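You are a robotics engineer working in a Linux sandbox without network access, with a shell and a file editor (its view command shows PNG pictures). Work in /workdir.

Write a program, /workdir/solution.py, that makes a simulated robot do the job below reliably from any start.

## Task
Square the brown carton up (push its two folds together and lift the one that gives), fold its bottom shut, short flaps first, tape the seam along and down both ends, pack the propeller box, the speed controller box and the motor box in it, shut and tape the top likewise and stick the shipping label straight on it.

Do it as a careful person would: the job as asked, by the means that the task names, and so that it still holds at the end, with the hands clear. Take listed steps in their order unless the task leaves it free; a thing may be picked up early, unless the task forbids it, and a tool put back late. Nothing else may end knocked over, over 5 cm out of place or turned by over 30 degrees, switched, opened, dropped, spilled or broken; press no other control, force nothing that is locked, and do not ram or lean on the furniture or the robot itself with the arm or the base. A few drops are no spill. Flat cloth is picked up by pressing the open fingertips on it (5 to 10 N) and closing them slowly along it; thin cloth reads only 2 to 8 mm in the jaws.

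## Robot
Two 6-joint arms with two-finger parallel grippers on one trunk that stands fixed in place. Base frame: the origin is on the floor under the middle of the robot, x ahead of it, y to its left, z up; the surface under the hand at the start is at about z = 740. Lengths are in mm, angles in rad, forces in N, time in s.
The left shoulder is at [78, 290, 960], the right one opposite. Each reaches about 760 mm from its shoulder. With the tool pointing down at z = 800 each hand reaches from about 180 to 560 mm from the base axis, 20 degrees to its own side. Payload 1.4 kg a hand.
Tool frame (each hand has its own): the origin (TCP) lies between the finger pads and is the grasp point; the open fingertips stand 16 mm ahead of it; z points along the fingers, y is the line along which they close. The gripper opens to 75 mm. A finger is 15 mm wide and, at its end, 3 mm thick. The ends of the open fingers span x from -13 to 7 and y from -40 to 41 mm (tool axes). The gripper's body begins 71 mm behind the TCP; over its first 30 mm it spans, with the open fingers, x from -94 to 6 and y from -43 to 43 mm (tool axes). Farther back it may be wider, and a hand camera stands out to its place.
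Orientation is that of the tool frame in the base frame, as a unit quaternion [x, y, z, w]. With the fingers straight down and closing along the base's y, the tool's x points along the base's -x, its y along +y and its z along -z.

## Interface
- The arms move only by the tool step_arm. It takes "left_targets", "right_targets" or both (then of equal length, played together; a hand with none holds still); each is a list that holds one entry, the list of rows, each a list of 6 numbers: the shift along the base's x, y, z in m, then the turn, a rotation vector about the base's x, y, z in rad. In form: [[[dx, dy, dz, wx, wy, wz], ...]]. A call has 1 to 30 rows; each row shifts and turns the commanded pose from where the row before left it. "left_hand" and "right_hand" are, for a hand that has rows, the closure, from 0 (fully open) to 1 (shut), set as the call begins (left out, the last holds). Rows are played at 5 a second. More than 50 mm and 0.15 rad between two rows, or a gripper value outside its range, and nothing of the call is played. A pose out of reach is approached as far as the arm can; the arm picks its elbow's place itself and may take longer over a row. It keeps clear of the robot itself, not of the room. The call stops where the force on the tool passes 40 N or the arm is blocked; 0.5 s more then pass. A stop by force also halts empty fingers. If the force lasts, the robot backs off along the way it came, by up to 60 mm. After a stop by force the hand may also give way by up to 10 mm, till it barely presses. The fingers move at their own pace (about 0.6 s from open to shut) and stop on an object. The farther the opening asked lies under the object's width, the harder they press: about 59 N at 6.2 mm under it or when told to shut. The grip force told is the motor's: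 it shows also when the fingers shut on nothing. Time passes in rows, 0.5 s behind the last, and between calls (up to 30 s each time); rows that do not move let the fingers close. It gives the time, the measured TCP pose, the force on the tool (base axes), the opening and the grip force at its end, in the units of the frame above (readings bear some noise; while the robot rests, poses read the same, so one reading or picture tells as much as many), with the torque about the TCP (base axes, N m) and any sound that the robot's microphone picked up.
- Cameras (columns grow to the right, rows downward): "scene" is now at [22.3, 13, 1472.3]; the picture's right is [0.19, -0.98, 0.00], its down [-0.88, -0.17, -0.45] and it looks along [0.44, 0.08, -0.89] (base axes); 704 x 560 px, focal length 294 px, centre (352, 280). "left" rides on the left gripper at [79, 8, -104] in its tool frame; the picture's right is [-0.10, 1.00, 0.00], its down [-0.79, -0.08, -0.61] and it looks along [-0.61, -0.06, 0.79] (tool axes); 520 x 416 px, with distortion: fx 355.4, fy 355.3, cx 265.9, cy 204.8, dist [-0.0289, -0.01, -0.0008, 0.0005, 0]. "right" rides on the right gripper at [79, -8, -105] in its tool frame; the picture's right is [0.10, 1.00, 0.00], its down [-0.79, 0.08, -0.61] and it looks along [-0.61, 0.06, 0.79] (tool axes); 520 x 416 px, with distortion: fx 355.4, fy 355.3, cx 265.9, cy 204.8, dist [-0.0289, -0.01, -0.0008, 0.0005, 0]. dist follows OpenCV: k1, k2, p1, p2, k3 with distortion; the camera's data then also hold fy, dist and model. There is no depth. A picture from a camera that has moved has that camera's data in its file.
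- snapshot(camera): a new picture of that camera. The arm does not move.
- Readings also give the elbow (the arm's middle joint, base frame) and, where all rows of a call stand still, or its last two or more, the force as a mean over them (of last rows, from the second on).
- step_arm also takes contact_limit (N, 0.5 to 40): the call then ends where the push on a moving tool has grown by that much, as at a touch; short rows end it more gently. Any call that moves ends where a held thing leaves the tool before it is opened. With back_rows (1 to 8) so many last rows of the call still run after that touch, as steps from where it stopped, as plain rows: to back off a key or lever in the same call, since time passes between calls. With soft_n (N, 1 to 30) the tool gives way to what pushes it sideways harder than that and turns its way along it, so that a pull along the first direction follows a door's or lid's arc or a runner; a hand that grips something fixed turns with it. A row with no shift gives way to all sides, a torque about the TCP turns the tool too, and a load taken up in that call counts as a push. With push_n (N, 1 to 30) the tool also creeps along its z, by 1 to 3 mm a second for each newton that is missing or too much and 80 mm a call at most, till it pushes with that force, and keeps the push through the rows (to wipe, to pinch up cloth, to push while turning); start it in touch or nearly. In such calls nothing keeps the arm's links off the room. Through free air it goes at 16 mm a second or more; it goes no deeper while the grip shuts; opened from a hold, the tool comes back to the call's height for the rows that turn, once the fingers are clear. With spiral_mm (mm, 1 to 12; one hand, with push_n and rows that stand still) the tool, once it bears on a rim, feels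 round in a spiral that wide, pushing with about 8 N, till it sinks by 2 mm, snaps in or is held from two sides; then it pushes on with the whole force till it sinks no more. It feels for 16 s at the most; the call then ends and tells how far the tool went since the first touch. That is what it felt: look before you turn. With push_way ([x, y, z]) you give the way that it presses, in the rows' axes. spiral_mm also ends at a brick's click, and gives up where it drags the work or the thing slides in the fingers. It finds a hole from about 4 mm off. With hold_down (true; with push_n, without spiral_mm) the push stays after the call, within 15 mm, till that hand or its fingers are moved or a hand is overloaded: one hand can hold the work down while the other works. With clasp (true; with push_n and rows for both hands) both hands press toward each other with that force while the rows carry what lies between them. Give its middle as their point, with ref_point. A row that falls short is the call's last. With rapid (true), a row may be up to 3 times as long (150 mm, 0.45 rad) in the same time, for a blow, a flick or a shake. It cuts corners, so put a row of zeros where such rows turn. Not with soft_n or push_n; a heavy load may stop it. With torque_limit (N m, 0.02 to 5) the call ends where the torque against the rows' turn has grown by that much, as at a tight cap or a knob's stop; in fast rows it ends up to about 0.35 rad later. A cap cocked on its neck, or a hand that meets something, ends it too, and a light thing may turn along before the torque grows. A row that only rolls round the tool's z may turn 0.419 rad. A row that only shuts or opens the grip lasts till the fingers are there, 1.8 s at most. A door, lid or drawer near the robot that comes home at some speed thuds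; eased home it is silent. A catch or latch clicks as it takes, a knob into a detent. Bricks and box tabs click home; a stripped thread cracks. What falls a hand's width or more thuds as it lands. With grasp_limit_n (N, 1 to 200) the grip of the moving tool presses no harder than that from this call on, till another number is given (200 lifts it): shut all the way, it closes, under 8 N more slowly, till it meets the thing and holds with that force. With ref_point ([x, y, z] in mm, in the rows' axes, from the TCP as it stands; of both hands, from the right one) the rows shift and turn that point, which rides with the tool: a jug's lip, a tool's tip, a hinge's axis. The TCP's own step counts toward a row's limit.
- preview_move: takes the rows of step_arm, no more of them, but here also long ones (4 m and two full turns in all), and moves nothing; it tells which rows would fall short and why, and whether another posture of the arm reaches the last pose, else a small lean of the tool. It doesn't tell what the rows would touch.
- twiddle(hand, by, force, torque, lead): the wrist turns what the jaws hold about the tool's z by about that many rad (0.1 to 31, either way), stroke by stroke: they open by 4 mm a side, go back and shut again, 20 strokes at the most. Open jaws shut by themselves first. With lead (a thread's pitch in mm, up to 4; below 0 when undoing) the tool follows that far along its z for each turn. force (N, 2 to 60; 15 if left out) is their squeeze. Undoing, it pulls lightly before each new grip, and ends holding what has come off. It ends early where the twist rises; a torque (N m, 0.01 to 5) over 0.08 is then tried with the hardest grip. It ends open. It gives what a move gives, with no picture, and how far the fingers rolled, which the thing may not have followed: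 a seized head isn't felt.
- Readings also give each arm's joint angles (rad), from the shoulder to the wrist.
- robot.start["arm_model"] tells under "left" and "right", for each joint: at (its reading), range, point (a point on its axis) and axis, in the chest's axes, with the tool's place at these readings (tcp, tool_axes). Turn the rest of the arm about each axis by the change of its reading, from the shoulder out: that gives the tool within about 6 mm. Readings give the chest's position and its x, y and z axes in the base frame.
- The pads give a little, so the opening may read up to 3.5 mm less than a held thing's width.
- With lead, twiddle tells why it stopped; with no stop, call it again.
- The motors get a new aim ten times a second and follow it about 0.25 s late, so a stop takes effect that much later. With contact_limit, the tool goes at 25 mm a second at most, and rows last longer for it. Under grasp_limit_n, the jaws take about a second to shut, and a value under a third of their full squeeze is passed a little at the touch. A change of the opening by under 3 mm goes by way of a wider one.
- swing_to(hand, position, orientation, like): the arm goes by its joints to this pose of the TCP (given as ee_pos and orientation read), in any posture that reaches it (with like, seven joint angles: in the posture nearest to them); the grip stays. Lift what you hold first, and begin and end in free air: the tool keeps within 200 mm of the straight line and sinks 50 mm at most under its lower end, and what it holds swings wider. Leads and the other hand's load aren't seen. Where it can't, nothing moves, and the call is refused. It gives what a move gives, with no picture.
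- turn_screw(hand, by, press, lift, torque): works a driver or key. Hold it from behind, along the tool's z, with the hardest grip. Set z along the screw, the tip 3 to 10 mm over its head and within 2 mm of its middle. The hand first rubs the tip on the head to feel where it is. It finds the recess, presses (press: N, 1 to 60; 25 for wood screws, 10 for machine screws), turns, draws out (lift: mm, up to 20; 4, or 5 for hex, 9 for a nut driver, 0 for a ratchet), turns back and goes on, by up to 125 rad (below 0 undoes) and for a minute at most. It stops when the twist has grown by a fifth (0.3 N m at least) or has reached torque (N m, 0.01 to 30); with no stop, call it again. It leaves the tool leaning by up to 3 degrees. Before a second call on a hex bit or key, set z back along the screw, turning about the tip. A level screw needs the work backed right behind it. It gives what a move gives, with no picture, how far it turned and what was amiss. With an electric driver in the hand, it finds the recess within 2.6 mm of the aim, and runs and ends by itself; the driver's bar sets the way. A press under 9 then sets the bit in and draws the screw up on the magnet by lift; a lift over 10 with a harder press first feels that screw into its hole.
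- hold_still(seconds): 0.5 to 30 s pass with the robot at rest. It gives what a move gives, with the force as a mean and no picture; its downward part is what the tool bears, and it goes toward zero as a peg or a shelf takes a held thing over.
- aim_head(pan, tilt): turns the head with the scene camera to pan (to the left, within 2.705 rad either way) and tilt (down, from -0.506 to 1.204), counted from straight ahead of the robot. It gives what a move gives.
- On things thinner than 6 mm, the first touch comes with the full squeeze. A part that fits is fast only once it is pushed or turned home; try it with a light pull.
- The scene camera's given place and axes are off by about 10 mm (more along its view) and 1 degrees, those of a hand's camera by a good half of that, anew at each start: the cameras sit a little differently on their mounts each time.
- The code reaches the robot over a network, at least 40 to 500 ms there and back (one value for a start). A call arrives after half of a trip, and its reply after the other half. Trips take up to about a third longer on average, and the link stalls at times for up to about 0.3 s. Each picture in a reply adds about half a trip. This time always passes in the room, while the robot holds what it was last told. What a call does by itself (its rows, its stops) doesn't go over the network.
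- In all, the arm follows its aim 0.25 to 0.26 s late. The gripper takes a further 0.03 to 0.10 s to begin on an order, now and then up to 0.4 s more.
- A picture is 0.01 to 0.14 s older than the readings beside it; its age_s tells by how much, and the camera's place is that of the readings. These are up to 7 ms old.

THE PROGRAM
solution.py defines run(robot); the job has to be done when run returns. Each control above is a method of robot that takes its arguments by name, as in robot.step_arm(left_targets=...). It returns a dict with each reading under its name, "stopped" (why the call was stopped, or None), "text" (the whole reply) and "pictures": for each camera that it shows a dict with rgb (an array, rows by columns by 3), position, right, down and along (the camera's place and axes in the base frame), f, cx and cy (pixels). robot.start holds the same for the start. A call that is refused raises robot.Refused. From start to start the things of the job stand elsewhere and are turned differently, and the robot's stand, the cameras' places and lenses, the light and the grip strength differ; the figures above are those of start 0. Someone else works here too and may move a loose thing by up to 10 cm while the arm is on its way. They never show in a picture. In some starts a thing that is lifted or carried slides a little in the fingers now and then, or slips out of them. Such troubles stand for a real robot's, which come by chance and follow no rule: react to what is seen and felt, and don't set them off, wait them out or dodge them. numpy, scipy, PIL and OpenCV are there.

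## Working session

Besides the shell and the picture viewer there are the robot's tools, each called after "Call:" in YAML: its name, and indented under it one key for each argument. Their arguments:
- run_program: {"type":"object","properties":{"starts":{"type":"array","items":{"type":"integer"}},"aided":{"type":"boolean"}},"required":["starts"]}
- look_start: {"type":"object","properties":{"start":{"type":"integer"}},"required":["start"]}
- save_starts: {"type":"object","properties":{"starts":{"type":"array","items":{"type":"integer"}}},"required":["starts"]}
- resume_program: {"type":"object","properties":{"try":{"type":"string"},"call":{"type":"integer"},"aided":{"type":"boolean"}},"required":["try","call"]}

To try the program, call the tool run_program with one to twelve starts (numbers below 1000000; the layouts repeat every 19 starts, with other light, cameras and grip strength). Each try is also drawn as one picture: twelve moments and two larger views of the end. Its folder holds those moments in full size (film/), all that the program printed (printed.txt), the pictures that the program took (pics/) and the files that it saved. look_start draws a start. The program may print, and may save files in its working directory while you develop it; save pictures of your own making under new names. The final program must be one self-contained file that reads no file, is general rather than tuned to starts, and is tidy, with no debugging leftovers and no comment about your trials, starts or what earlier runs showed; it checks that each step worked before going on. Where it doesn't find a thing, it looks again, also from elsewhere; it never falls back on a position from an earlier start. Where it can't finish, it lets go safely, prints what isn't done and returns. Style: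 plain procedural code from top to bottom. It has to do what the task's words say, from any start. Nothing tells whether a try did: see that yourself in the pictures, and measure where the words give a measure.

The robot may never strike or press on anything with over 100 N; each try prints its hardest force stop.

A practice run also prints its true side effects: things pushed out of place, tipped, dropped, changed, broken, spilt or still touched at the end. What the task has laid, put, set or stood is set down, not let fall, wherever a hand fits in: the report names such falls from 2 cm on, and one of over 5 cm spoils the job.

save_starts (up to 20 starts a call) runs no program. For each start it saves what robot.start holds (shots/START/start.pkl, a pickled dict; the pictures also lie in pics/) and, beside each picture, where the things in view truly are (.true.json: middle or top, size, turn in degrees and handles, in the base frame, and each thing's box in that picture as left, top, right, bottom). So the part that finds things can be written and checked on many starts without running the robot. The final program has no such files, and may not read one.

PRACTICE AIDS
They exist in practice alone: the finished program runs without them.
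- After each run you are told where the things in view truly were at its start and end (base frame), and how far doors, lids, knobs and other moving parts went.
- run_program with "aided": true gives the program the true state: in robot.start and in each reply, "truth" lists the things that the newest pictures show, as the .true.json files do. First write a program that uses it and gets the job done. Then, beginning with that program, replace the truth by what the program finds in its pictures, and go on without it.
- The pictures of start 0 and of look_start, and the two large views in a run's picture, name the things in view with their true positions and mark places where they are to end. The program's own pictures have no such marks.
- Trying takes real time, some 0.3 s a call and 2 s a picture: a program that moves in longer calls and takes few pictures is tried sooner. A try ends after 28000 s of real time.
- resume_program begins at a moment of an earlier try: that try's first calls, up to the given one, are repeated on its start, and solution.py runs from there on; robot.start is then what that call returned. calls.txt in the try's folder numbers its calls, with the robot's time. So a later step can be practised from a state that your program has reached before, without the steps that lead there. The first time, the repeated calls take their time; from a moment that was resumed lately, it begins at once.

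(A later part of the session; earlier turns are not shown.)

```bash
cd /workdir; wc src/*.py; cat src/a_geometry.py src/b_things.py src/c_arms.py
```

```text
   132    512   3497 src/a_geometry.py
   107    718   5104 src/b_things.py
   176   1250   8266 src/c_arms.py
   247   1310  11073 src/d_motion.py
   280   1702  13649 src/e_vision.py
   115    740   5800 src/f_finding.py
    95    402   3666 src/g_looking.py
   103    667   5147 src/h_planning.py
   204   1122   8758 src/i_handling.py
   398   2345  18323 src/j_carton.py
   405   2200  18153 src/k_taping.py
    96    394   3700 src/z_run.py
  2358  13362 105136 total
"""Sets up, packs, tapes and labels the brown carton with two arms.

The carton is squared lying on its side, stood on its head to have its bottom shut and taped,
turned upright, packed, shut, taped and labelled. Lengths are in mm, forces in N, joint angles
in rad and all other angles in degrees.
"""
from collections import namedtuple
from types import SimpleNamespace

import cv2
import numpy as np
from numpy.linalg import norm
from scipy.optimize import least_squares
from scipy.spatial.transform import Rotation

DEG = np.pi / 180
ZERO = np.zeros(3)
AHEAD, LEFT, UP = np.eye(3)
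TABLE = 740.0

# What is known as the job goes on: the robot, its last readings, and where the things are.
world = SimpleNamespace()


class Trouble(Exception):
    """A step did not go as it should."""


# ------------------------------------------------------------------ geometry

def spin(axis, angle):
    """Rotation matrices about a base axis, for angles in rad of any shape."""
    i, j = (axis + 1) % 3, (axis + 2) % 3
    R = np.zeros(np.shape(angle) + (3, 3))
    R[..., axis, axis] = 1
    R[..., i, i] = R[..., j, j] = np.cos(angle)
    R[..., j, i] = np.sin(angle)
    R[..., i, j] = -R[..., j, i]
    return R


def Rx(angle):
    return spin(0, angle * DEG)


def Ry(angle):
    return spin(1, angle * DEG)


def Rz(angle):
    return spin(2, angle * DEG)


def sin(angle):
    return np.sin(angle * DEG)


def cos(angle):
    return np.cos(angle * DEG)


def wrap(angle, period=360):
    return (angle + period / 2) % period - period / 2


def rotvec(R):
    return Rotation.from_matrix(R).as_rotvec()


def rotmat(w):
    return Rotation.from_rotvec(w).as_matrix()


def apply(R, v):
    return (R @ np.asarray(v, float)[..., None])[..., 0]


def inverse(R):
    return np.swapaxes(R, -1, -2)


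def unit(v):
    return v / norm(v, axis=-1, keepdims=True)


def grid(*axes):
    return np.stack(np.meshgrid(*axes, indexing='ij'), -1).reshape(-1, len(axes)).astype(float)


CUBE = grid((0, 1), (0, 1), (0, 1))


def slab(corner, a, b, c):
    """The eight corners of a box, from one corner and its three edges."""
    return np.asarray(corner, float) + CUBE @ np.array([a, b, c], float)


def block(xs, ys, zs):
    return grid(xs, ys, zs)


def disc(centre, radius, zs):
    angles = np.arange(0, 360, 15)
    return np.array([(centre[0] + radius * cos(a), centre[1] + radius * sin(a), z)
                     for z in zs for a in angles])


def at_place(points, place):
    """Points moved from a thing's own frame to its place (x, y, yaw) on the table."""
    place = np.asarray(place, float)
    return apply(Rz(place[..., 2]), points) + place * [1, 1, 0]


def from_place(points, place):
    """Points on the table, in the own frame of a thing at a place."""
    return apply(Rz(-place[..., 2]), points - place * [1, 1, 0])


def gaps(spheres, solids):
    """The least distance of each sphere (..., 4) from the boxes (n, 8, 3)."""
    edges = solids[:, [4, 2, 1]] - solids[:, :1]
    axes = unit(edges)
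    local = (spheres[..., :3] @ axes.reshape(-1, 3).T).reshape(spheres.shape[:-1] + (-1, 3))
    d = np.abs(local - apply(axes, solids.mean(1))) - norm(edges, axis=2) / 2
    return (norm(np.maximum(d, 0), axis=-1) + np.minimum(d.max(-1), 0)).min(-1) - spheres[..., 3]


def sphere_gap(a, b):
    """The least distance between two sets of spheres."""
    d = norm(a[..., :, None, :3] - b[..., None, :, :3], axis=-1)
    return (d - a[..., :, None, 3] - b[..., None, :, 3]).min((-1, -2))


# ------------------------------------------------------------------ the things

LENGTH, WIDTH, CARD, FLAP = 210.0, 140.0, 3.6, 70.7
HINGE = (48.0, 44.0, 48.0, 44.0)   # half the height of the front, right, back and left wall
FLAT, INVERTED, LYING, UPRIGHT = range(4)   # quarter turns away from the robot

# wall: the angle between a long and a short wall. flaps: bottom four, then top four; 90 is shut.
Carton = namedtuple('Carton', 'place turns wall flaps')

BOXES = {'propeller box': (140.0, 44.0, 28.0),
         'speed controller box': (78.0, 50.0, 26.0),
         'motor box': (56.0, 56.0, 42.0)}
BOX_COLOURS = dict(zip(BOXES, ('orange', 'green', 'blue')))
BOX_MASS, BOX_SQUEEZE = 0.08, 20

# The tape gun in its own frame, as it lies on its side with the handle behind.
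GUN_HEIGHT = TABLE + 29
GUN_ROLLER = np.array([143.0, -50.0, 0.0])
GUN_HANDLE, GUN_MASS, GUN_MIDDLE = 23.0, 0.45, np.array([20.0, 0.0, 0.0])
GUN_SOLIDS = np.array([block((-152, -16), (-28, -5), (-29, 16)),
                       block((-16, 94), (-46, 64), (-29, 25)),
                       block((94, 155), (-62, -10), (-29, 25))])
GUN_SPHERES = np.array([(39 + 30 * cos(a), 9 + 30 * sin(a), 0, 30) for a in range(0, 360, 60)]
                       + [(143, -50, z, 14) for z in (-14, 14)]
                       + [(110, -30, z, 18) for z in (-10, 10)]
                       + [(x, -16.5, 0, 17) for x in range(-140, -20, 25)], float)

# The feeder in its own frame, with the label standing out toward the robot.
FEEDER = block((-53, 57), (-59, 59), (TABLE, TABLE + 75))
LABEL_END = np.array([-83.0, 0.0, TABLE + 75])
LABEL = block((-83, 17), (-30, 30), (TABLE + 75, TABLE + 75.2))

# The leaflet leans back from the middle of its lower edge.
LEAFLET_SLOPE = np.array([0.589, 0.0, 0.808])
LEAFLET = slab((0, -210, TABLE), 328 * LEAFLET_SLOPE, 420 * LEFT, (8.1, 0, -5.9))
DRAWINGS = [slab(TABLE * UP + (up - 27) * LEAFLET_SLOPE + (left - width / 2) * LEFT,
                 54 * LEAFLET_SLOPE, width * LEFT, ZERO)
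            for left, up, width in ((-102, 44, 100), (100, 47, 80), (150, 133, 62), (49, 135, 78),
                                    (-53, 127, 64), (150, 215, 54), (47, 222, 54), (-55, 226, 48),
                                    (-157, 227, 60))]

# The robot's own base plate, body and camera post, and the side wall of the room.
FIXTURES = np.array([block((-70, 156), (-403, 403), (875, 893)),
                     block((-70, 150), (-450, 450), (TABLE, 840)),
                     block((-60, 20), (-40, 40), (890, 1500)),
                     block((-300, 900), (520, 540), (0, 1600))])
GUARDED = block((-70, 161), (-460, 460), (TABLE, 852))[None]   # the robot takes no aim in here
TABLE_TOP = block((150, 1000), (-950, 550), (TABLE - 40, TABLE))[None]


def carton_slabs(carton):
    """The carton's four walls and eight flaps as it rests on the table."""
    side = WIDTH * np.array([0, -cos(carton.wall), sin(carton.wall)])
    corners = np.cumsum([LENGTH / 2 * LEFT - side / 2, -LENGTH * LEFT, side, LENGTH * LEFT, -side], 0)
    slabs = np.zeros((12, 8, 3))
    for k in range(4):
        start, run = corners[k], corners[k + 1] - corners[k]
        along = unit(run)
        out = np.array([0, -along[2], along[1]])
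        slabs[k] = slab(start - HINGE[k] * AHEAD, run, 2 * HINGE[k] * AHEAD, CARD * out)
        for index, end in ((k, -AHEAD), (k + 4, AHEAD)):
            angle = carton.flaps[index]
            face = out * cos(angle) + end * sin(angle)
            slabs[4 + index] = slab(start + CARD * along + HINGE[k] * end + CARD / 2 * (out - face),
                                    run - 2 * CARD * along, FLAP * (end * cos(angle) - out * sin(angle)),
                                    CARD * face)
    slabs = slabs @ Ry(90 * carton.turns).T
    slabs[..., 2] += TABLE - slabs[..., 2].min()
    return at_place(slabs, carton.place)


def with_flaps(carton, indices, angle):
    flaps = np.array(carton.flaps, float)
    flaps[list(indices)] = angle
    return carton._replace(flaps=flaps)


def box_solid(name, place):
    length, width, height = BOXES[name]
    return at_place(block((-length / 2, length / 2), (-width / 2, width / 2),
                          (TABLE, TABLE + height)), place)


def solids_of(name, place):
    if name in BOXES:
        return box_solid(name, place)[None]
    if name == 'tape gun':
        return at_place(GUN_SOLIDS + GUN_HEIGHT * UP, place)
    if name == 'label feeder':
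        return at_place(np.array([FEEDER, LABEL]), place)
    return at_place(LEAFLET[None], place)


def obstacles(*without):
    """Everything that stands on the table, and the fixtures, as boxes."""
    solids = [FIXTURES] + [solids_of(name, place) for name, place in world.places.items()
                           if name not in without]
    if world.carton and 'carton' not in without:
        solids += [carton_slabs(carton) for carton in [world.carton] + world.maybe]
    return np.concatenate(solids)


def loose_things():
    """The things on the table that may be put aside."""
    return [name for name in (*BOXES, 'tape gun') if name in world.places]


# ------------------------------------------------------------------ the arms

HANDS = ('left', 'right')
OTHER = {'left': 'right', 'right': 'left'}
SIDE = {'left': -1, 'right': 1}
SHOULDER = {hand: np.array([60.0, -300.0 * SIDE[hand], 960.0]) for hand in HANDS}
UPPER_ARM, FOREARM, ELBOW_BEND, WRIST = 264.0, 252.2, 0.2402, 74.0
TOOL = np.array([44.0, 0.0, 166.3])
LOWEST = np.array([-2.583, -1.535, 0.035, -1.535, 0.035, -2.059])
HIGHEST = np.array([3.019, 2.059, 3.054, 1.535, 3.106, 2.059])
STIFFNESS = np.array([80.0, 80.0, 80.0, 10.0, 10.0, 10.0])   # N m per rad
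BACKLASH = np.array([.12, .05, .03, .04, .05, .04]) * DEG
FRICTION = np.array([.28, .2, .35, .66, .73, .56]) * DEG + BACKLASH   # the lag that it causes
LOAD_FRICTION = np.array([0, .12, .09, 0, 0, 0]) * DEG   # more of that lag for each N m
MOST_TRIM = np.array([1, 1.5, 1.5, 3, 3, 3]) * DEG
DOWN = np.diag([-1.0, 1.0, -1.0])
TIP = np.array([-0.5, 0.0, 16.0])
HEEL = np.array([-8.0, 0.0, 16.0])   # the corner of the fingertips that does not slip

# The spread of each arm's errors: joint zeros, give under load, camera mount, shoulder mount.
ARM_ERRORS = np.r_[np.array([1, 1, 1, 2, 1.5, 2]) * DEG, 0, .002, .002, .012, .02, 0,
                   5, 4, 7, [.5 * DEG] * 3, [4] * 3, [DEG] * 3]

# What a hand holds, in the tool's frame.
Cargo = namedtuple('Cargo', 'name width mass middle spheres')
NOTHING = Cargo(None, 0.0, 0.0, ZERO, np.zeros((0, 4)))

# A point of the tool is to be at p with the tool turned to R, pushing with force.
Goal = namedtuple('Goal', 'p R point jaws force cargo squeeze', defaults=(ZERO, 0.0, ZERO, NOTHING, 200))


def tool(yaw, pitch=0, lean=0, roll=0):
    """Fingers down, then pitched to point toward yaw and leant to point to the left of it."""
    return Rz(yaw) @ Ry(-pitch) @ Rx(lean) @ Rz(roll) @ DOWN


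def shifted(goal, by=ZERO, **changes):
    return goal._replace(p=goal.p + by, **changes)


def backed(goal, distance, up=0, **changes):
    return shifted(goal, up * UP - distance * goal.R[:, 2], force=ZERO, **changes)


def placed(goal, place):
    """A goal moved from a thing's own frame to its place, or to many places."""
    R = Rz(place[..., 2])
    return goal._replace(p=at_place(goal.p, place), R=R @ goal.R, force=apply(R, goal.force))


def tip_depth(R, direction):
    """How far the corners of the shut fingertips stand out from their middle in a direction."""
    return np.abs(direction @ R) @ [7.5, 3, 0]


def chain(hand, q):
    """The tool's pose, and a point on each joint's axis with that axis, for joints (..., 6)."""
    s = SIDE[hand]
    base = spin(2, s * q[..., 0])
    link = [(base @ spin(1, a))[..., 2] for a in (q[..., 1], q[..., 1] + q[..., 2] - ELBOW_BEND)]
    wrist = base @ spin(1, q[..., 1:4].sum(-1))
    R = wrist @ spin(0, s * (q[..., 4] - np.pi / 2)) @ spin(2, s * q[..., 5])
    none = 0 * link[0]
    points = np.cumsum(np.stack([none + SHOULDER[hand], 20 * base[..., 0], UPPER_ARM * link[0],
                                 FOREARM * link[1], WRIST * wrist[..., 2], none], -2), -2)
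    axes = np.stack([none + s * UP] + [base[..., 1]] * 3 + [s * wrist[..., 0], s * R[..., 2]], -2)
    return points[..., 5, :] + R @ TOOL, R, points, axes


def joint_margin(q):
    return np.minimum(q - LOWEST, HIGHEST - q).min(-1)


def inverse_chain(hand, p, R):
    """The joints for a pose of the tool, and how far they are from their limits."""
    s = SIDE[hand]
    w = p - R @ TOOL - SHOULDER[hand]
    azimuth = np.arctan2(w[..., 1], w[..., 0])
    M = spin(2, -azimuth) @ R
    pitch = (np.arctan2(M[..., 0, 2], M[..., 2, 2]) + 0.6) % (2 * np.pi) - 0.6
    out = np.hypot(w[..., 0], w[..., 1]) - 20 - WRIST * np.sin(pitch)
    up = w[..., 2] - WRIST * np.cos(pitch)
    span = np.hypot(out, up)
    elbow = np.arccos(np.clip((span ** 2 - UPPER_ARM ** 2 - FOREARM ** 2)
                              / (2 * UPPER_ARM * FOREARM), -1, 1))
    lift = np.arctan2(out, up) - np.arctan2(FOREARM * np.sin(elbow),
                                            UPPER_ARM + FOREARM * np.cos(elbow))
    q = np.stack([s * azimuth, lift, elbow + ELBOW_BEND, pitch - lift - elbow - ELBOW_BEND,
                  np.pi / 2 - s * np.arcsin(np.clip(M[..., 1, 2], -1, 1)),
                  s * np.arctan2(M[..., 1, 0], M[..., 1, 1])], -1)
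    return q, np.minimum(joint_margin(q), (UPPER_ARM + FOREARM - span) / 150)


def torques(links, where, force):
    """The joint torques (N m) of a force that acts at a place."""
    points, axes = links[2:]
    moments = np.cross(where[..., None, :] - points, np.asarray(force)[..., None, :])
    return (moments * axes).sum(-1) / 1000


def outer_torques(links, goal):
    """The joint torques that carry a goal's cargo and push with its force."""
    p, R = links[:2]
    return (torques(links, p + R @ goal.cargo.middle, 9.81 * goal.cargo.mass * UP)
            + torques(links, p + R @ goal.point, goal.force))


def weight_torques(links):
    """The joint torques that carry the arm itself."""
    p, R, points, axes = links
    middles = [points[..., i:i + 2, :].mean(-2) for i in (1, 2, 3, 4)]
    middles.append(points[..., 5, :] + 70 * R[..., 2])
    return sum(torques(links, middle, 9.81 * mass * UP) * (np.arange(6) < i + 2)
               for i, (middle, mass) in enumerate(zip(middles, (1.24, .85, .46, .35, .75))))


def true_pose(hand, q, load, errors):
    """Where the tool truly is when the joints read q and bear the torques load."""
    p, R = chain(hand, q + errors[:6] - errors[6:12] * load)[:2]
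    tilt = rotmat(errors[21:24])
    return apply(tilt, p - SHOULDER[hand]) + SHOULDER[hand] + errors[18:21], tilt @ R


def joint_load(hand, q, goal):
    links = chain(hand, q)
    return weight_torques(links) + outer_torques(links, goal)


def tool_pose(hand, q, goal):
    return true_pose(hand, q, joint_load(hand, q, goal), world.arms[hand].errors)


def solve(hand, goal):
    """The joint readings at which the tool truly meets a goal, and their margin."""
    p = aim_p = goal.p - apply(goal.R, goal.point)
    aim_R = goal.R
    for _ in range(2):
        q = inverse_chain(hand, aim_p, aim_R)[0]
        got_p, got_R = tool_pose(hand, q, goal)
        aim_p, aim_R = aim_p + p - got_p, goal.R @ inverse(got_R) @ aim_R
    return inverse_chain(hand, aim_p, aim_R)


def hand_spheres(hand, jaws):
    """The gripper with its camera as spheres in the tool's frame, the fingertips first."""
    finger = [(-.5, 2, 10, 7), (-5, 4, -8, 11), (-10, 7, -28, 17), (-18, 12, -50, 22),
              (-65, 12, -64, 20)]
    camera = -8 * SIDE[hand]
    return np.array([(x, s * (y + jaws / 2), z, r) for x, y, z, r in finger for s in (1, -1)]
                    + [(x, y, -82, 26) for x in (-18, -70) for y in (-21, 21)]
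                    + [(-44, 0, z, 32) for z in (-110, -140, -170)]
                    + [(x, camera, -126, 8) for x in (0, 20, 40, 60)] + [(86, camera, -113, 19)])


def arm_spheres(hand, q, jaws, cargo=NOTHING):
    """The whole arm as spheres (..., n, 4): gripper, cargo, wrist, forearm and upper arm."""
    p, R, points, axes = chain(hand, q + world.arms[hand].errors[:6])
    points, axes = np.moveaxis(points, -2, 0), np.moveaxis(axes, -2, 0)
    carried = np.vstack([hand_spheres(hand, jaws), cargo.spheres])
    along = (points[3] - points[2]) / FOREARM
    knee = points[2] + 60 * (along * np.sin(ELBOW_BEND) + np.cross(along, axes[2]) * np.cos(ELBOW_BEND))
    rods = [(points[4], points[4] - 65 * SIDE[hand] * axes[4], 3, 36),
            (points[3] - 15 * axes[3], points[3] + 15 * axes[3], 2, 38), (points[3], knee, 7, 40),
            (points[2] - 25 * axes[2], points[2] + 25 * axes[2], 2, 42), (points[2], points[1], 6, 42)]
    centres = np.concatenate([p[..., None, :] + carried[:, :3] @ inverse(R)]
                             + [np.linspace(a, b, n, axis=-2) for a, b, n, r in rods], -2)
    radii = np.concatenate([carried[:, 3]] + [[r] * n for a, b, n, r in rods])
    return np.concatenate([centres, np.broadcast_to(radii[:, None], centres.shape[:-1] + (1,))], -1)


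def clearance(spheres, solids):
    """How far an arm is from the boxes and from its own upper arm."""
    return np.minimum(gaps(spheres[..., :-3, :], solids).min(-1),
                      sphere_gap(spheres[..., :-20, :], spheres[..., -6:, :]) - 10)
```

```bash
cd /workdir; cat src/d_motion.py
```

```text
# ------------------------------------------------------------------ moving

def readings(hand):
    angles = np.array(world.reply[hand + '_joint angles'], float)[[0, 1, 3, 4, 5, 6]]
    return angles - BACKLASH * world.arms[hand].drift


def opening(hand):
    return world.reply[hand + '_width']


def measured(hand):
    """The hand's last goal, moved to where the hand has really got to."""
    goal = world.arms[hand].goal
    p, R = tool_pose(hand, readings(hand), goal)
    return goal._replace(p=p + R @ goal.point, R=R)


def adopt(hand):
    """Take where the hand is as its goal, with no push."""
    arm = world.arms[hand]
    arm.trim, arm.wanted = np.zeros(6), readings(hand)
    arm.goal = arm.goal._replace(force=ZERO)
    arm.goal = measured(hand)


def spheres_now(hand):
    return arm_spheres(hand, readings(hand), opening(hand), world.arms[hand].goal.cargo)


def motor_aims(hand, path, goal):
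    """Aims for the soft joints that make up for their friction, the cargo and the wanted push."""
    arm = world.arms[hand]
    aims = path + arm.trim + outer_torques(chain(hand, path), goal) / STIFFNESS
    for aim, q, load in zip(aims, path, joint_load(hand, path, goal)):
        arm.drift = np.clip(arm.drift + (q - arm.wanted) / (0.25 * DEG), -1, 1)
        arm.wanted = q
        aim += (FRICTION + LOAD_FRICTION * np.abs(load)) * arm.drift
    return np.clip(aims, LOWEST + 0.01, HIGHEST - 0.01)


def resample(path, counts):
    """Divide each step of a path into so many parts."""
    return np.vstack([path[:1]] + [np.linspace(a, b, n + 1)[1:]
                                   for a, b, n in zip(path, path[1:], counts)])


def rows_of(hand, path):
    p, R = chain(hand, path)[:2]
    return np.c_[np.diff(p, axis=0) / 1000, rotvec(R[1:] @ inverse(R[:-1]))]


def rows_needed(hand, path, step, turn):
    rows = rows_of(hand, path)
    return np.maximum(norm(rows[:, :3], axis=1) * 1000 / step, norm(rows[:, 3:], axis=1) / turn)


def play(paths, goals, rest):
    """Run the arms together through joints and forces (n, 9), to end at their goals."""
    count = max(len(path) for path in paths.values()) + rest
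    aims, grips = {}, {}
    for hand, path in paths.items():
        arm = world.arms[hand]
        path = path[np.minimum(np.arange(count), len(path) - 1)]
        pushing = goals[hand]._replace(force=path[:, 6:])
        aims[hand] = np.vstack([arm.sent, motor_aims(hand, path[:, :6], pushing)])
        if goals[hand].jaws != arm.goal.jaws:
            grips[hand + '_hand'] = float(np.clip(1 - goals[hand].jaws / 75, 0, 1))
            grips['grasp_limit_n'] = min(goals[hand].squeeze for hand in paths)
        arm.goal = goals[hand]
    parts = np.max([rows_needed(hand, aims[hand], 45, 0.135) for hand in aims], 0).astype(int) + 1
    aims = {hand: resample(aims[hand], parts) for hand in aims}
    for first in range(0, parts.sum(), 30):
        targets = {}
        for hand, path in aims.items():
            targets[hand + '_targets'] = [rows_of(hand, path[first:first + 31]).tolist()]
            world.arms[hand].sent = path[first:first + 31][-1]
        world.reply = world.robot.step_arm(**targets, **grips)
        world.heard += (world.reply.get('heard') or '').split(', ')
        grips = {}
        if world.reply['stopped']:
            for hand in HANDS:
                adopt(hand)
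                world.arms[hand].sent = readings(hand)
            raise Trouble(world.reply['stopped'])
        for hand in aims:
            if any(key.startswith(hand + ' hand out of reach') for key in world.reply):
                adopt(hand)
                raise Trouble('the %s hand could not follow its way' % hand)


def move(step=10, turn=6, rest=1, **ways):
    """Move the hands in straight lines, side by side, through a goal or a list of goals each."""
    ways = {hand: way if isinstance(way, list) else [way] for hand, way in ways.items()}
    last = {hand: world.arms[hand].goal for hand in ways}
    paths = {hand: [np.r_[world.arms[hand].wanted, last[hand].force]] for hand in ways}
    for k in range(max(len(way) for way in ways.values())):
        legs, count = {}, 1
        for hand, way in ways.items():
            a, b = last[hand], way[min(k, len(way) - 1)]
            a, w = shifted(a, a.R @ (b.point - a.point)), rotvec(b.R @ a.R.T)
            count = max(count, norm(b.p - a.p) / step, norm(w) / (turn * DEG), norm(b.force - a.force) / 2)
            legs[hand], last[hand] = (a, b, w), b
        t = np.linspace(0, 1, int(np.ceil(count)) + 1)[1:, None]
        for hand, (a, b, w) in legs.items():
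            line = b._replace(p=a.p + t * (b.p - a.p), R=rotmat(t * w) @ a.R,
                              force=a.force + t * (b.force - a.force))
            q, margin = solve(hand, line)
            if margin.min() < -0.04:
                raise Trouble('the %s hand cannot reach there' % hand)
            paths[hand] += list(np.c_[q, line.force])
    paths = {hand: np.array(path) for hand, path in paths.items()}
    swing = np.max([np.abs(np.diff(path[:, :6], axis=0)).max(1) for path in paths.values()], 0)
    parts = (swing / (1.3 * turn * DEG)).astype(int) + 1
    play({hand: resample(path, parts)[1:] for hand, path in paths.items()}, last, rest)


def settle(*hands, within=2.0):
    """Trim the aims of hands that are free until they are truly at their goals."""
    for _ in range(4):
        off = [hand for hand in hands if norm(measured(hand).p - world.arms[hand].goal.p) > within]
        if not off:
            return
        for hand in off:
            arm = world.arms[hand]
            error = arm.wanted - readings(hand)
            error *= np.abs(error) > np.array([.08, .08, .08, .15, .15, .3]) * DEG
            onward = error * arm.drift >= 0.75 * np.abs(error)
            arm.trim = np.clip(arm.trim + np.where(onward, 1, 0.7) * error, -MOST_TRIM, MOST_TRIM)
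            arm.drift = np.where(onward, arm.drift, 0.8 * np.sign(error))
        move(rest=2, **{hand: world.arms[hand].goal for hand in off})


def wait(seconds):
    world.reply = world.robot.hold_still(seconds=seconds)


def grip(hand, jaws, squeeze=200):
    move(rest=4 if squeeze == 200 else 7, **{hand: world.arms[hand].goal._replace(jaws=jaws, squeeze=squeeze)})


def free_way(hand, start, end, jaws, other, solids):
    """Joints from start to end that keep clear of the boxes and of the other arm's spheres."""
    def room(q):
        spheres = arm_spheres(hand, q, jaws, world.arms[hand].goal.cargo)
        return np.minimum(clearance(spheres, solids), sphere_gap(spheres, other) - 20)

    def line(*stops):
        stops = np.array(stops)
        return resample(stops, (np.abs(np.diff(stops, axis=0)).max(1) / 0.06).astype(int) + 1)

    def is_free(path):
        need = 30
        for q, there in ((start, room_at_ends[0]), (end, room_at_ends[1])):
            need = np.minimum(need, there - 3 + 25 * np.abs(path - q).max(1))
        return (room(path) >= need).all()

    room_at_ends = room(np.array([start, end]))
    if is_free(line(start, end)):
        return line(start, end)
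    random = np.random.default_rng(0)
    raised = np.array([0, -0.15, -0.15, 0.15, 0, 0])
    for spread in (0.5, 1, 1.5, 2, 3, 4):
        vias = np.array([start, end]) + spread * (raised + random.normal(0, 0.15, (120, 2, 6)))
        vias += random.uniform(0, 0.5, (120, 2, 1)) * np.array([end - start, start - end])
        vias = np.clip(vias, LOWEST + 0.1, HIGHEST - 0.1)
        paths = [line(start, *via, end) for via in vias[room(vias).min(1) > 25]]
        for path in sorted(paths, key=len)[:40]:
            if is_free(path):
                return path
    raise Trouble('the %s arm has no free way' % hand)


def travel(rest=2, **goals):
    """Bring the hands through free air to their goals, together where that is safe."""
    solids = np.concatenate([obstacles(), TABLE_TOP])
    ends, jaws, paths = {}, {}, {}
    for hand, goal in goals.items():
        ends[hand], margin = solve(hand, goal)
        if margin < 0:
            raise Trouble('the %s hand cannot reach there' % hand)
        jaws[hand] = max(goal.jaws, opening(hand))

    def spheres(hand, q):
        return arm_spheres(hand, q, jaws[hand], goals[hand].cargo)

    def follow(paths):
        for hand, path in paths.items():
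            arm = world.arms[hand]
            arm.trim = np.zeros(6)
            pace = 0.7 if arm.goal.cargo.name else 1.0
            rows = np.r_[0, np.cumsum(rows_needed(hand, path, 42 * pace, 0.125 * pace) + 1e-6)]
            t = np.linspace(0, 1, int(rows[-1]) + 3)[1:]
            eased = rows[-1] * np.interp(t, [0, t[0], 1 - t[0], 1], [0, t[0] / 2, 1 - t[0] / 2, 1])
            paths[hand] = np.array([np.interp(eased, rows, joint) for joint in path.T]).T
        count = max(len(path) for path in paths.values())
        return {hand: path[np.minimum(np.arange(count), len(path) - 1)] for hand, path in paths.items()}

    def run(paths):
        play({hand: np.c_[path, np.zeros((len(path), 3))] for hand, path in paths.items()}, goals, rest)

    order = sorted(goals, key=lambda hand: -sphere_gap(spheres(hand, ends[hand]), spheres_now(OTHER[hand])))
    other = spheres_now(OTHER[order[0]])
    for hand in order:
        paths[hand] = free_way(hand, world.arms[hand].wanted, ends[hand], jaws[hand], other, solids)
        other = spheres(hand, ends[hand])
    paths = follow(paths)
    if len(paths) == 2:
        apart = sphere_gap(*[spheres(hand, path) for hand, path in paths.items()])
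        if apart.min() < min(50, apart[0] - 3, apart[-1] - 3):
            for hand in order:
                run({hand: paths[hand]})
            return
    run(paths)


def park(**azimuths):
    """Draw the hands in to their own shoulders, turned outward, for the head to see the table."""
    goals = {}
    for hand, azimuth in (azimuths or {'left': 5, 'right': 30}).items():
        yaw, goal = -SIDE[hand] * azimuth, world.arms[hand].goal
        p = SHOULDER[hand] + Rz(yaw) @ [270, 0, 40]
        if norm(p - goal.p) > 1:
            goals[hand] = goal._replace(p=p, R=tool(yaw, 15), point=ZERO, force=ZERO)
    if goals:
        travel(**goals)


def renew_aim(hand):
    """Tell the robot the hand's aim outright, as steps add up wrongly after a stop."""
    p, R = chain(hand, world.arms[hand].sent)[:2]
    world.reply = world.robot.swing_to(hand=hand, position=p.tolist(), like=world.reply[hand + '_joint angles'],
                                       orientation=Rotation.from_matrix(R).as_quat().tolist())


def start_arms(robot):
    world.robot, world.reply, world.heard, world.arms = robot, robot.start, [], {}
    for hand in HANDS:
        arm = world.arms[hand] = SimpleNamespace(errors=np.zeros(24), drift=np.zeros(6))
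        p, R = chain(hand, readings(hand))[:2]
        camera = robot.start['pictures'][hand]
        axes = np.array([camera[key] for key in ('right', 'down', 'along')], float).T
        arm.goal, arm.mount = Goal(p, R, jaws=75.0), (R.T @ (camera['position'] - p), R.T @ axes)
        arm.sent = readings(hand)
        adopt(hand)
```

```bash
cd /workdir; cat src/j_carton.py
```

```text
# ------------------------------------------------------------------ moving the carton

# For a quarter turn the hands tilt the carton in the air, set its edge down and let it roll on.
LIFT, TILT_IN_AIR, LAST_TILT = 22, 60, 80
GRIP_OFFSET = {FLAT: (-12, 0, 18), INVERTED: (-25, 0, 10), LYING: (-22, 0, 18), UPRIGHT: (0, 0, 20)}


def work(*poses, **options):
    """Move the hands through poses that are given about the carton's place."""
    move(**options, **{hand: [placed(pose[hand], pose.get('place', world.carton.place)) for pose in poses]
                       for hand in HANDS if hand in poses[0]})


def approach(pose):
    """Travel to a pose close to the carton, and check that the carton is still there."""
    travel(**{hand: placed(pose[hand], world.carton.place) for hand in HANDS if hand in pose})
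    make_sure_of_carton()


def hovering(pose, back, up=0):
    return {key: backed(value, back, up) if key in HANDS else value for key, value in pose.items()}


def lag(hand):
    """By how much a hand falls short of its goal, about the carton's place."""
    return Rz(-world.carton.place[2]) @ (world.arms[hand].goal.p - measured(hand).p)


def is_lifted(carton, turn):
    """The carton is lifted to turn it, and when it stands as an open tube, which sliding would skew."""
    return turn or (carton.turns % 2 and carton.flaps[:4].max() < 60)


def rolling_shift(carton, tilt):
    """How far behind its place a tilted carton has to be to roll down into that place."""
    slabs, landing = carton_slabs(carton._replace(place=ZERO)), max(tilt, TILT_IN_AIR)
    shift = (slabs[:4, :, 2].mean() - TABLE) * (sin(landing) - 1) - slabs[..., 0].max() * cos(landing)
    return shift * min(tilt / TILT_IN_AIR, 1) * AHEAD


def sliding_goal(hand, carton, pitch, lean, out):
    """Shut fingertips against a fold of the flat carton, or against an end wall of the square one."""
    R = tool(0, pitch, SIDE[hand] * lean)
    if carton.wall < 60:
        reach = LENGTH / 2 + WIDTH / 2 * cos(carton.wall)
        height = TABLE + tip_depth(R, UP) + (hand == 'right') * WIDTH * sin(carton.wall - 2) * (carton.wall > 7)
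    else:
        reach = LENGTH / 2 + CARD
        height = carton_slabs(carton)[:4, :, 2].mean() + (15 if carton.turns == UPRIGHT else 0)
    return Goal(height * UP - (reach + tip_depth(R, LEFT) + out) * SIDE[hand] * LEFT, R, TIP)


def lifting_goal(hand, carton, pitch, lean, out, tilt):
    """Open fingertips against an end wall of the tilted carton."""
    walls = carton_slabs(carton._replace(place=ZERO, turns=carton.turns + tilt / 90))[:4]
    p = walls.mean((0, 1)) + Ry(tilt) @ GRIP_OFFSET[carton.turns] + rolling_shift(carton, tilt)
    R = tool(0, pitch - min(tilt, TILT_IN_AIR), SIDE[hand] * lean, SIDE[hand] * 90)
    return Goal(p - (LENGTH / 2 + CARD + out) * SIDE[hand] * LEFT, R, HEEL, 52.0)


def clasp_goal(hand, carton, style, tilt=0, out=0, up=0, squeeze=0, down=0):
    lifted, pitch, lean = style
    goal = lifting_goal(hand, carton, pitch, lean, out, tilt) if lifted else sliding_goal(hand, carton, pitch, lean, out)
    return shifted(goal, up * UP, force=squeeze * SIDE[hand] * LEFT - down * UP)


def standing_off(carton):
    return {'out': 12, 'up': 40} if carton.wall < 60 else {'out': 26, 'up': 15}


def carrying(carton, turn=0):
    """The job of taking the carton between both hands to a place, maybe with a quarter turn."""
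    lift = LIFT * is_lifted(carton, turn)
    if turn:
        pitches, leans = (46, 52, 40, 58, 34, 64, 28, 70, 22, 78), [50]
    elif carton.wall < 60:   # fingertips that point the way they go dig into the table
        pitches, leans = (0, 12) if carton.place[0] < 420 else (0, 12, 25, 40), (0, 15, -15)
    elif lift:
        pitches, leans = (30, 15, 45, 0, 60), [50]
    else:
        pitches, leans = (15, 30, 45, 0), (35, 50)
    styles = [(lift, pitch, lean) for lean in leans for pitch in pitches]
    stages = [(0, 0, 0), (1, turn * LAST_TILT, 0)] + [(share, turn * share * TILT_IN_AIR, lift)
                                                      for share in (1, 0.5, 0)[:2 + bool(lift)]]

    def poses(hand, style):
        return ([{hand: clasp_goal(hand, carton, style, tilt, up=up, squeeze=4), 'share': share}
                 for share, tilt, up in stages]
                + [{hand: clasp_goal(hand, carton, style, tilt, **standing_off(carton)), 'share': share}
                   for share, tilt, up in stages[:2]])
    body = [{'body': carton_body(carton._replace(turns=carton.turns + tilt / 90),
                                 rolling_shift(carton, tilt) + up * UP), 'share': share}
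            for share, tilt, up in [(1, 90 * turn, 0), (1, turn * TILT_IN_AIR, 0)] + stages[3:]]
    return [{style: poses(hand, style) for style in styles} for hand in HANDS] + [{None: body}]


def turning(carton):
    return carrying(carton, 1)


def plan_carry(job, places, turn=0):
    """The carton as it will stand at the best of some places for a job, and the ease of that place."""
    carton = world.carton
    after = carton._replace(turns=(carton.turns + turn) % 4)
    easy = job_ease(job(after), places) * (places[:, 0] > min(world.front, 285) + 45 + 35 * (after.turns % 2))
    if (easy > 0).any():
        easy[easy > 0] = np.minimum(easy[easy > 0], job_ease(carrying(carton, turn), places[easy > 0], carton.place) + 0.1)
    place, easy = choose(places, easy)
    return after._replace(place=place), easy


def clear_way(job, places, turn):
    """Choose where to take the carton and clear the way; gives it as it will stand, and the styles."""
    for _ in range(6):
        carton = world.carton
        after, easy = plan_carry(job, places, turn)
        if easy < 0.15:
            after, easy = plan_carry(carrying, TURNING_PLACES if turn else (places + carton.place) / 2, turn)
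        if easy < 0.15:
            break
        styles, room = best_styles(carrying(carton, turn), after.place, carton.place)
        if not make_room(np.vstack([room, best_styles(job(after), after.place)[1]])):
            return after, styles
        survey()
    raise Trouble('there is no place for the carton')


def catch_up():
    """Aim beyond by as much as the drag of the carton has held the hands back."""
    R, sideways = Rz(world.carton.place[2]), (lag('left') + lag('right'))[1] / 2
    short = {hand: R @ [lag(hand)[0], sideways, 0] for hand in HANDS}
    if 5 < max(norm(by) for by in short.values()) < 45:
        move(step=5, rest=2, **{hand: shifted(world.arms[hand].goal, short[hand]) for hand in HANDS})


def carry(job, places, turn=0):
    """Take the carton, with a quarter turn or none, to a place that is cleared for a job."""
    after, styles = clear_way(job, places, turn)
    carton, tilt = world.carton, turn * LAST_TILT

    def pose(share, *args, **options):
        both = {hand: clasp_goal(hand, carton, style, *args, **options) for hand, style in zip(HANDS, styles)}
        return {**both, 'place': carton.place + share * (after.place - carton.place)}

    # The fingertips bear lightly on the table beside the flat carton, lest they ride over it.
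    lift, bearing = LIFT * is_lifted(carton, turn), 1.0 * (carton.wall < 7)
    squeeze = 5 if lift else 3 if carton.wall < 60 else 4.5
    approach(pose(0, **standing_off(carton)))
    work(pose(0, out=10, up=6 * bearing), rest=2)
    settle(*HANDS, within=3)
    if bearing:
        work(pose(0, out=10, down=bearing), step=3, rest=2)
    work(pose(0, squeeze=1, down=bearing), step=4, rest=2)
    work(pose(0, squeeze=squeeze, down=bearing), rest=2)
    if abs(lag('left')[1] - lag('right')[1]) > 20:
        raise Trouble('the hands do not hold the carton')
    world.maybe = [after]
    held = {'up': lift, 'squeeze': squeeze, 'down': -0.5 if lift else bearing}
    work(*[pose(share, turn * share * TILT_IN_AIR, **held) for share in np.linspace(0, 1, 10)],
         step=10, turn=3.5, rest=2)
    world.carton, world.maybe = after, [carton]
    if lift:
        work(pose(1, turn * TILT_IN_AIR, squeeze=squeeze), step=5, rest=2)
    else:
        catch_up()
    if turn:
        work(*[pose(1, angle, squeeze=3, down=1) for angle in np.linspace(TILT_IN_AIR, tilt, 4)], step=5, rest=2)
    work(pose(1, tilt), pose(1, tilt, out=10, up=6 * bearing), step=5)
    work(pose(1, tilt, **standing_off(carton)))
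    world.maybe = []
    park()
    world.maybe = [carton]
    survey()


def stands_well(job, places, moves):
    """Whether the carton is well enough placed for a job; less is asked after each move."""
    easy = job_ease(job(world.carton), world.carton.place[None])[0]
    return easy > 0.8 or easy > max(0.1, plan_carry(job, places)[1] - 0.25 - 0.2 * moves)


def arrange(job, places):
    """Bring the carton to where a job can be done and clear the way; gives the styles to do it in."""
    moves = 0
    for _ in range(8):
        if stands_well(job, places, moves):
            styles, room = best_styles(job(world.carton), world.carton.place)
            if not make_room(room):
                return styles
            survey()
        elif moves < 4:
            carry(job, places)
            moves += 1
    raise Trouble('there is no place for the carton')


def turn_to(turns, job, places):
    """Roll the carton away from the robot by quarter turns, to end at a place for a job."""
    for _ in range(6):
        if world.carton.turns == turns:
            return
        aim = (job, places) if (world.carton.turns + 1) % 4 == turns else (turning, TURNING_PLACES)
        if plan_carry(*aim, 1)[1] < 0.5:
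            arrange(turning, TURNING_PLACES)
        carry(*aim, 1)
    raise Trouble('the carton does not stand as it should')


# ------------------------------------------------------------------ squaring

def fold_pose(carton, yaws, wall, push=0, down=(0, 0), out=0):
    """The left hand as a stop at the left fold, and the right one at the fold that rises."""
    left = np.array([0, LENGTH / 2 + WIDTH / 2 * cos(carton.wall), TABLE + CARD])
    right = left - (LENGTH + WIDTH * cos(wall)) * LEFT + WIDTH * sin(wall) * UP
    force = push * unit(left - right)
    return {'left': Goal(left + (4 + out) * LEFT - CARD * UP, tool(yaws[0], 0, -48), np.array([-3.0, 3, 16]),
                         0.0, -force[1] * LEFT - down[0] * UP),
            'right': Goal(right - out * LEFT, tool(yaws[1], 0, 45), np.array([-3.0, 6, 16]),
                          6.0, force - down[1] * UP),
            'body': carton_body(carton._replace(wall=wall), (left + right) / 2 * LEFT)}


def squaring(carton):
    def poses(key, yaw):
        way = [fold_pose(carton, (yaw, yaw), wall, push, (4, 0)) for wall, push in ((2, 10), (60, 6), (110, 5))]
        way.append(hovering(fold_pose(carton, (yaw, yaw), 2, out=8), 0, 25))
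        way.append(hovering(way[0], 60) if key == 'left' else fold_pose(carton, (yaw, yaw), 135, down=(0, 5)))
        return [{key: pose[key]} for pose in way]
    offset = WIDTH / 2 * cos(carton.wall) * LEFT
    return ([{yaw: poses(key, yaw) for yaw in yaws}
             for key, yaws in (('left', (15, 0, 28, 42)), ('right', (0, -12, -22)), ('body', (0,)))]
            + [{style: [{**pose, 'offset': offset} for pose in poses] for style, poses in part.items()}
               for part in carrying(carton._replace(wall=90.0))])


def square_up():
    """Push the folds together, lift the right one and bend it well past square, as it springs back."""
    if world.carton.wall > 78:
        return
    yaws = arrange(squaring, SQUARING_PLACES)
    carton = world.carton

    def pose(*args, **options):
        return fold_pose(carton, yaws, *args, **options)

    def shape(wall):
        shift = WIDTH / 2 * (cos(carton.wall) - cos(wall)) * LEFT
        return carton._replace(place=carton.place + Rz(carton.place[2]) @ shift, wall=wall)

    def press(walls, forces):
        work(*[{'right': pose(wall, down=(0, force))['right'], 'place': carton.place}
               for wall, force in zip(walls, forces)], rest=2)

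    def unyielded():
        """How much farther apart the hands are than their goals."""
        return (norm(measured('left').p - measured('right').p)
                - norm(world.arms['left'].goal.p - world.arms['right'].goal.p))

    flat = carton.wall < 7
    wall = 2 if flat else carton.wall
    approach(hovering(pose(wall, out=8), 0, 25))
    work(pose(wall, out=8), step=5, rest=2)
    settle(*HANDS)
    work(pose(wall, 2, (1, flat)), step=3, rest=3)
    work(pose(wall, 7, (4, 2 * flat)), rest=2)
    world.maybe = [shape(wall) for wall in range(15, 100, 15)]
    if wall < 22:   # the card stays straight up to a certain push, and then gives all at once
        at_first = unyielded()
        work(pose(max(wall, 9), 9, (4, 0)), pose(max(wall, 16), 11, (4, 0)), step=4)
        for push in np.arange(11, 21, 1.5):
            work(pose(26, push, (4, 0)), step=4, rest=3)
            if unyielded() < at_first + 3:
                break
    for wall, push in ((34, 8.5), (45, 6.5), (60, 6), (75, 5.5), (90, 5), (110, 5)):
        if wall > carton.wall:
            if abs(lag('left')[1] - lag('right')[1]) > 30 or abs(lag('right')[2]) > 25:
                raise Trouble('a hand has slipped off its fold')
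            work(pose(wall, push, (4, 0)), step=6, rest=2)

    work(pose(114, 1, (2, 6)), step=8)
    work({'left': pose(114)['left']}, {'left': backed(pose(114)['left'], 60)})
    world.carton, world.maybe = shape(114), []
    park(left=5)
    world.maybe = [shape(wall) for wall in (60, 75, 90)]
    press(range(120, 139, 6), (6, 5.5, 5, 4.5))
    wait(5)   # a crease sets the better the longer it is held
    press(range(130, 76, -9), (3.5, 4, 4, 4, 3, 3))
    press([80], [0])
    move(right=backed(world.arms['right'].goal, 15, 15))
    world.carton = shape(88)
    survey()
    if world.carton.wall <= 78:
        raise Trouble('the carton has sprung back')


# ------------------------------------------------------------------ folding the flaps

def upper_flaps(carton):
    """Which flaps are the upper ones: the two short ones by hand, and the near and the far long one."""
    if carton.turns == INVERTED:
        return {'left': 3, 'right': 1}, (0, 2)
    return {'left': 7, 'right': 5}, (6, 4)


def on_flap(carton, index, angle, radius):
    """The middle of a flap, so far from its hinge, and the direction in which it shuts."""
    flap = carton_slabs(with_flaps(carton, [index], angle)._replace(place=ZERO))[4 + index]
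    return (flap[0] + flap[5]) / 2 + radius * unit(flap[2] - flap[0]), unit(flap[0] - flap[1])


def short_flap_goal(hand, carton, pitch, angle, push=1, out=0):
    p, shutting = on_flap(carton, upper_flaps(carton)[0][hand], angle, 59)
    R = tool(0, pitch, SIDE[hand] * 31, SIDE[hand] * 90)
    return Goal(p - (CARD / 2 + tip_depth(R, shutting) + out) * shutting, R, TIP, 0.0,
                push * np.interp(angle, (0, 18, 110, 138), (0.5, 5, 5, 3)) * shutting)


def short_folding(carton):
    def pose(pitch, angle, **options):
        return {hand: short_flap_goal(hand, carton, pitch, angle, **options) for hand in HANDS}
    return [{pitch: [pose(pitch, 138), pose(pitch, 80), pose(pitch, 0), pose(pitch, 0, push=0, out=25),
                     {'body': carton_body(carton)}] for pitch in (4, -6)}]


def fold_short_flaps():
    """Push both short flaps in at once, well past shut."""
    pitch = arrange(short_folding, FOLDING_PLACES)[0]
    carton, flaps = world.carton, list(upper_flaps(world.carton)[0].values())

    def pose(angle, **options):
        return {hand: short_flap_goal(hand, carton, pitch, angle, **options) for hand in HANDS}

    approach(pose(0, push=0, out=25))
    work(pose(0, push=0, out=10), rest=2)
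    settle(*HANDS, within=3)
    world.maybe = [with_flaps(carton, flaps, angle) for angle in (0, 40, 80)]
    for angles in np.array_split(np.arange(-2, 139, 10), 3):
        work(*[pose(angle) for angle in angles], step=6, rest=2)
    wait(22)
    behind = max(norm(lag(hand)) for hand in HANDS)
    work(*[pose(angle, push=0) for angle in range(126, 65, -12)])
    work(pose(66, push=0, out=25))
    if behind > 20:
        raise Trouble('a short flap has not given way')
    world.carton, world.maybe = with_flaps(carton, flaps, 86), [carton]
    survey()
    if world.carton.flaps[flaps].min() <= 62:
        raise Trouble('the short flaps do not stay down')


def pinch_pose(carton, index, angle, down=0, jaws=0.0):
    """The left fingers, which come along a long flap from its end and lean with it."""
    p = on_flap(carton, index, angle, 50)[0]
    return {'left': Goal(p + 85 * LEFT, tool(0, angle * np.sign(p[0]), -74, -90), ZERO, jaws, -down * UP)}


def standing_flaps(carton):
    """The long flaps that are not yet bent far enough for one hand to press both down."""
    return [index for index in upper_flaps(carton)[1] if carton.flaps[index] < 31]


def long_folding(carton):
    poses = [{'body': carton_body(carton)}]
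    for index in standing_flaps(carton):
        poses += [pinch_pose(carton, index, 72, 7.5), pinch_pose(carton, index, 0, 7.5),
                  hovering(pinch_pose(carton, index, 0, jaws=34.0), 65),
                  hovering(pinch_pose(carton, index, 44, jaws=24.0), 65)]
    return [{None: poses}]


def bend_long_flaps():
    """Pinch each long flap and bend it in."""
    for index in standing_flaps(world.carton):
        arrange(long_folding, FOLDING_PLACES)
        carton, first = world.carton, max(world.carton.flaps[index], 0)

        def pose(*args, **options):
            return pinch_pose(carton, index, *args, **options)

        approach(hovering(pose(first, jaws=34.0), 65))
        work(pose(first, jaws=34.0), rest=2)
        grip('left', 0.0)
        world.maybe = [with_flaps(carton, [index], 39)]
        work(pose(first, 7.5))
        for angles in np.split(np.linspace(first, 72, 13)[1:], 6):
            work(*[pose(angle, 7.5) for angle in angles], turn=2.3)
            if norm(lag('left')) > 18:
                raise Trouble('a long flap does not give way')
        wait(4)
        work(pose(62, 6), pose(52, 3), pose(44, 1), turn=3.5)
        grip('left', 24.0)
        work(hovering(pose(44, jaws=24.0), 65))
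        world.carton, world.maybe = world.maybe[0], [carton]
        survey()
        if index in standing_flaps(world.carton):
            raise Trouble('a long flap does not stay bent')
```

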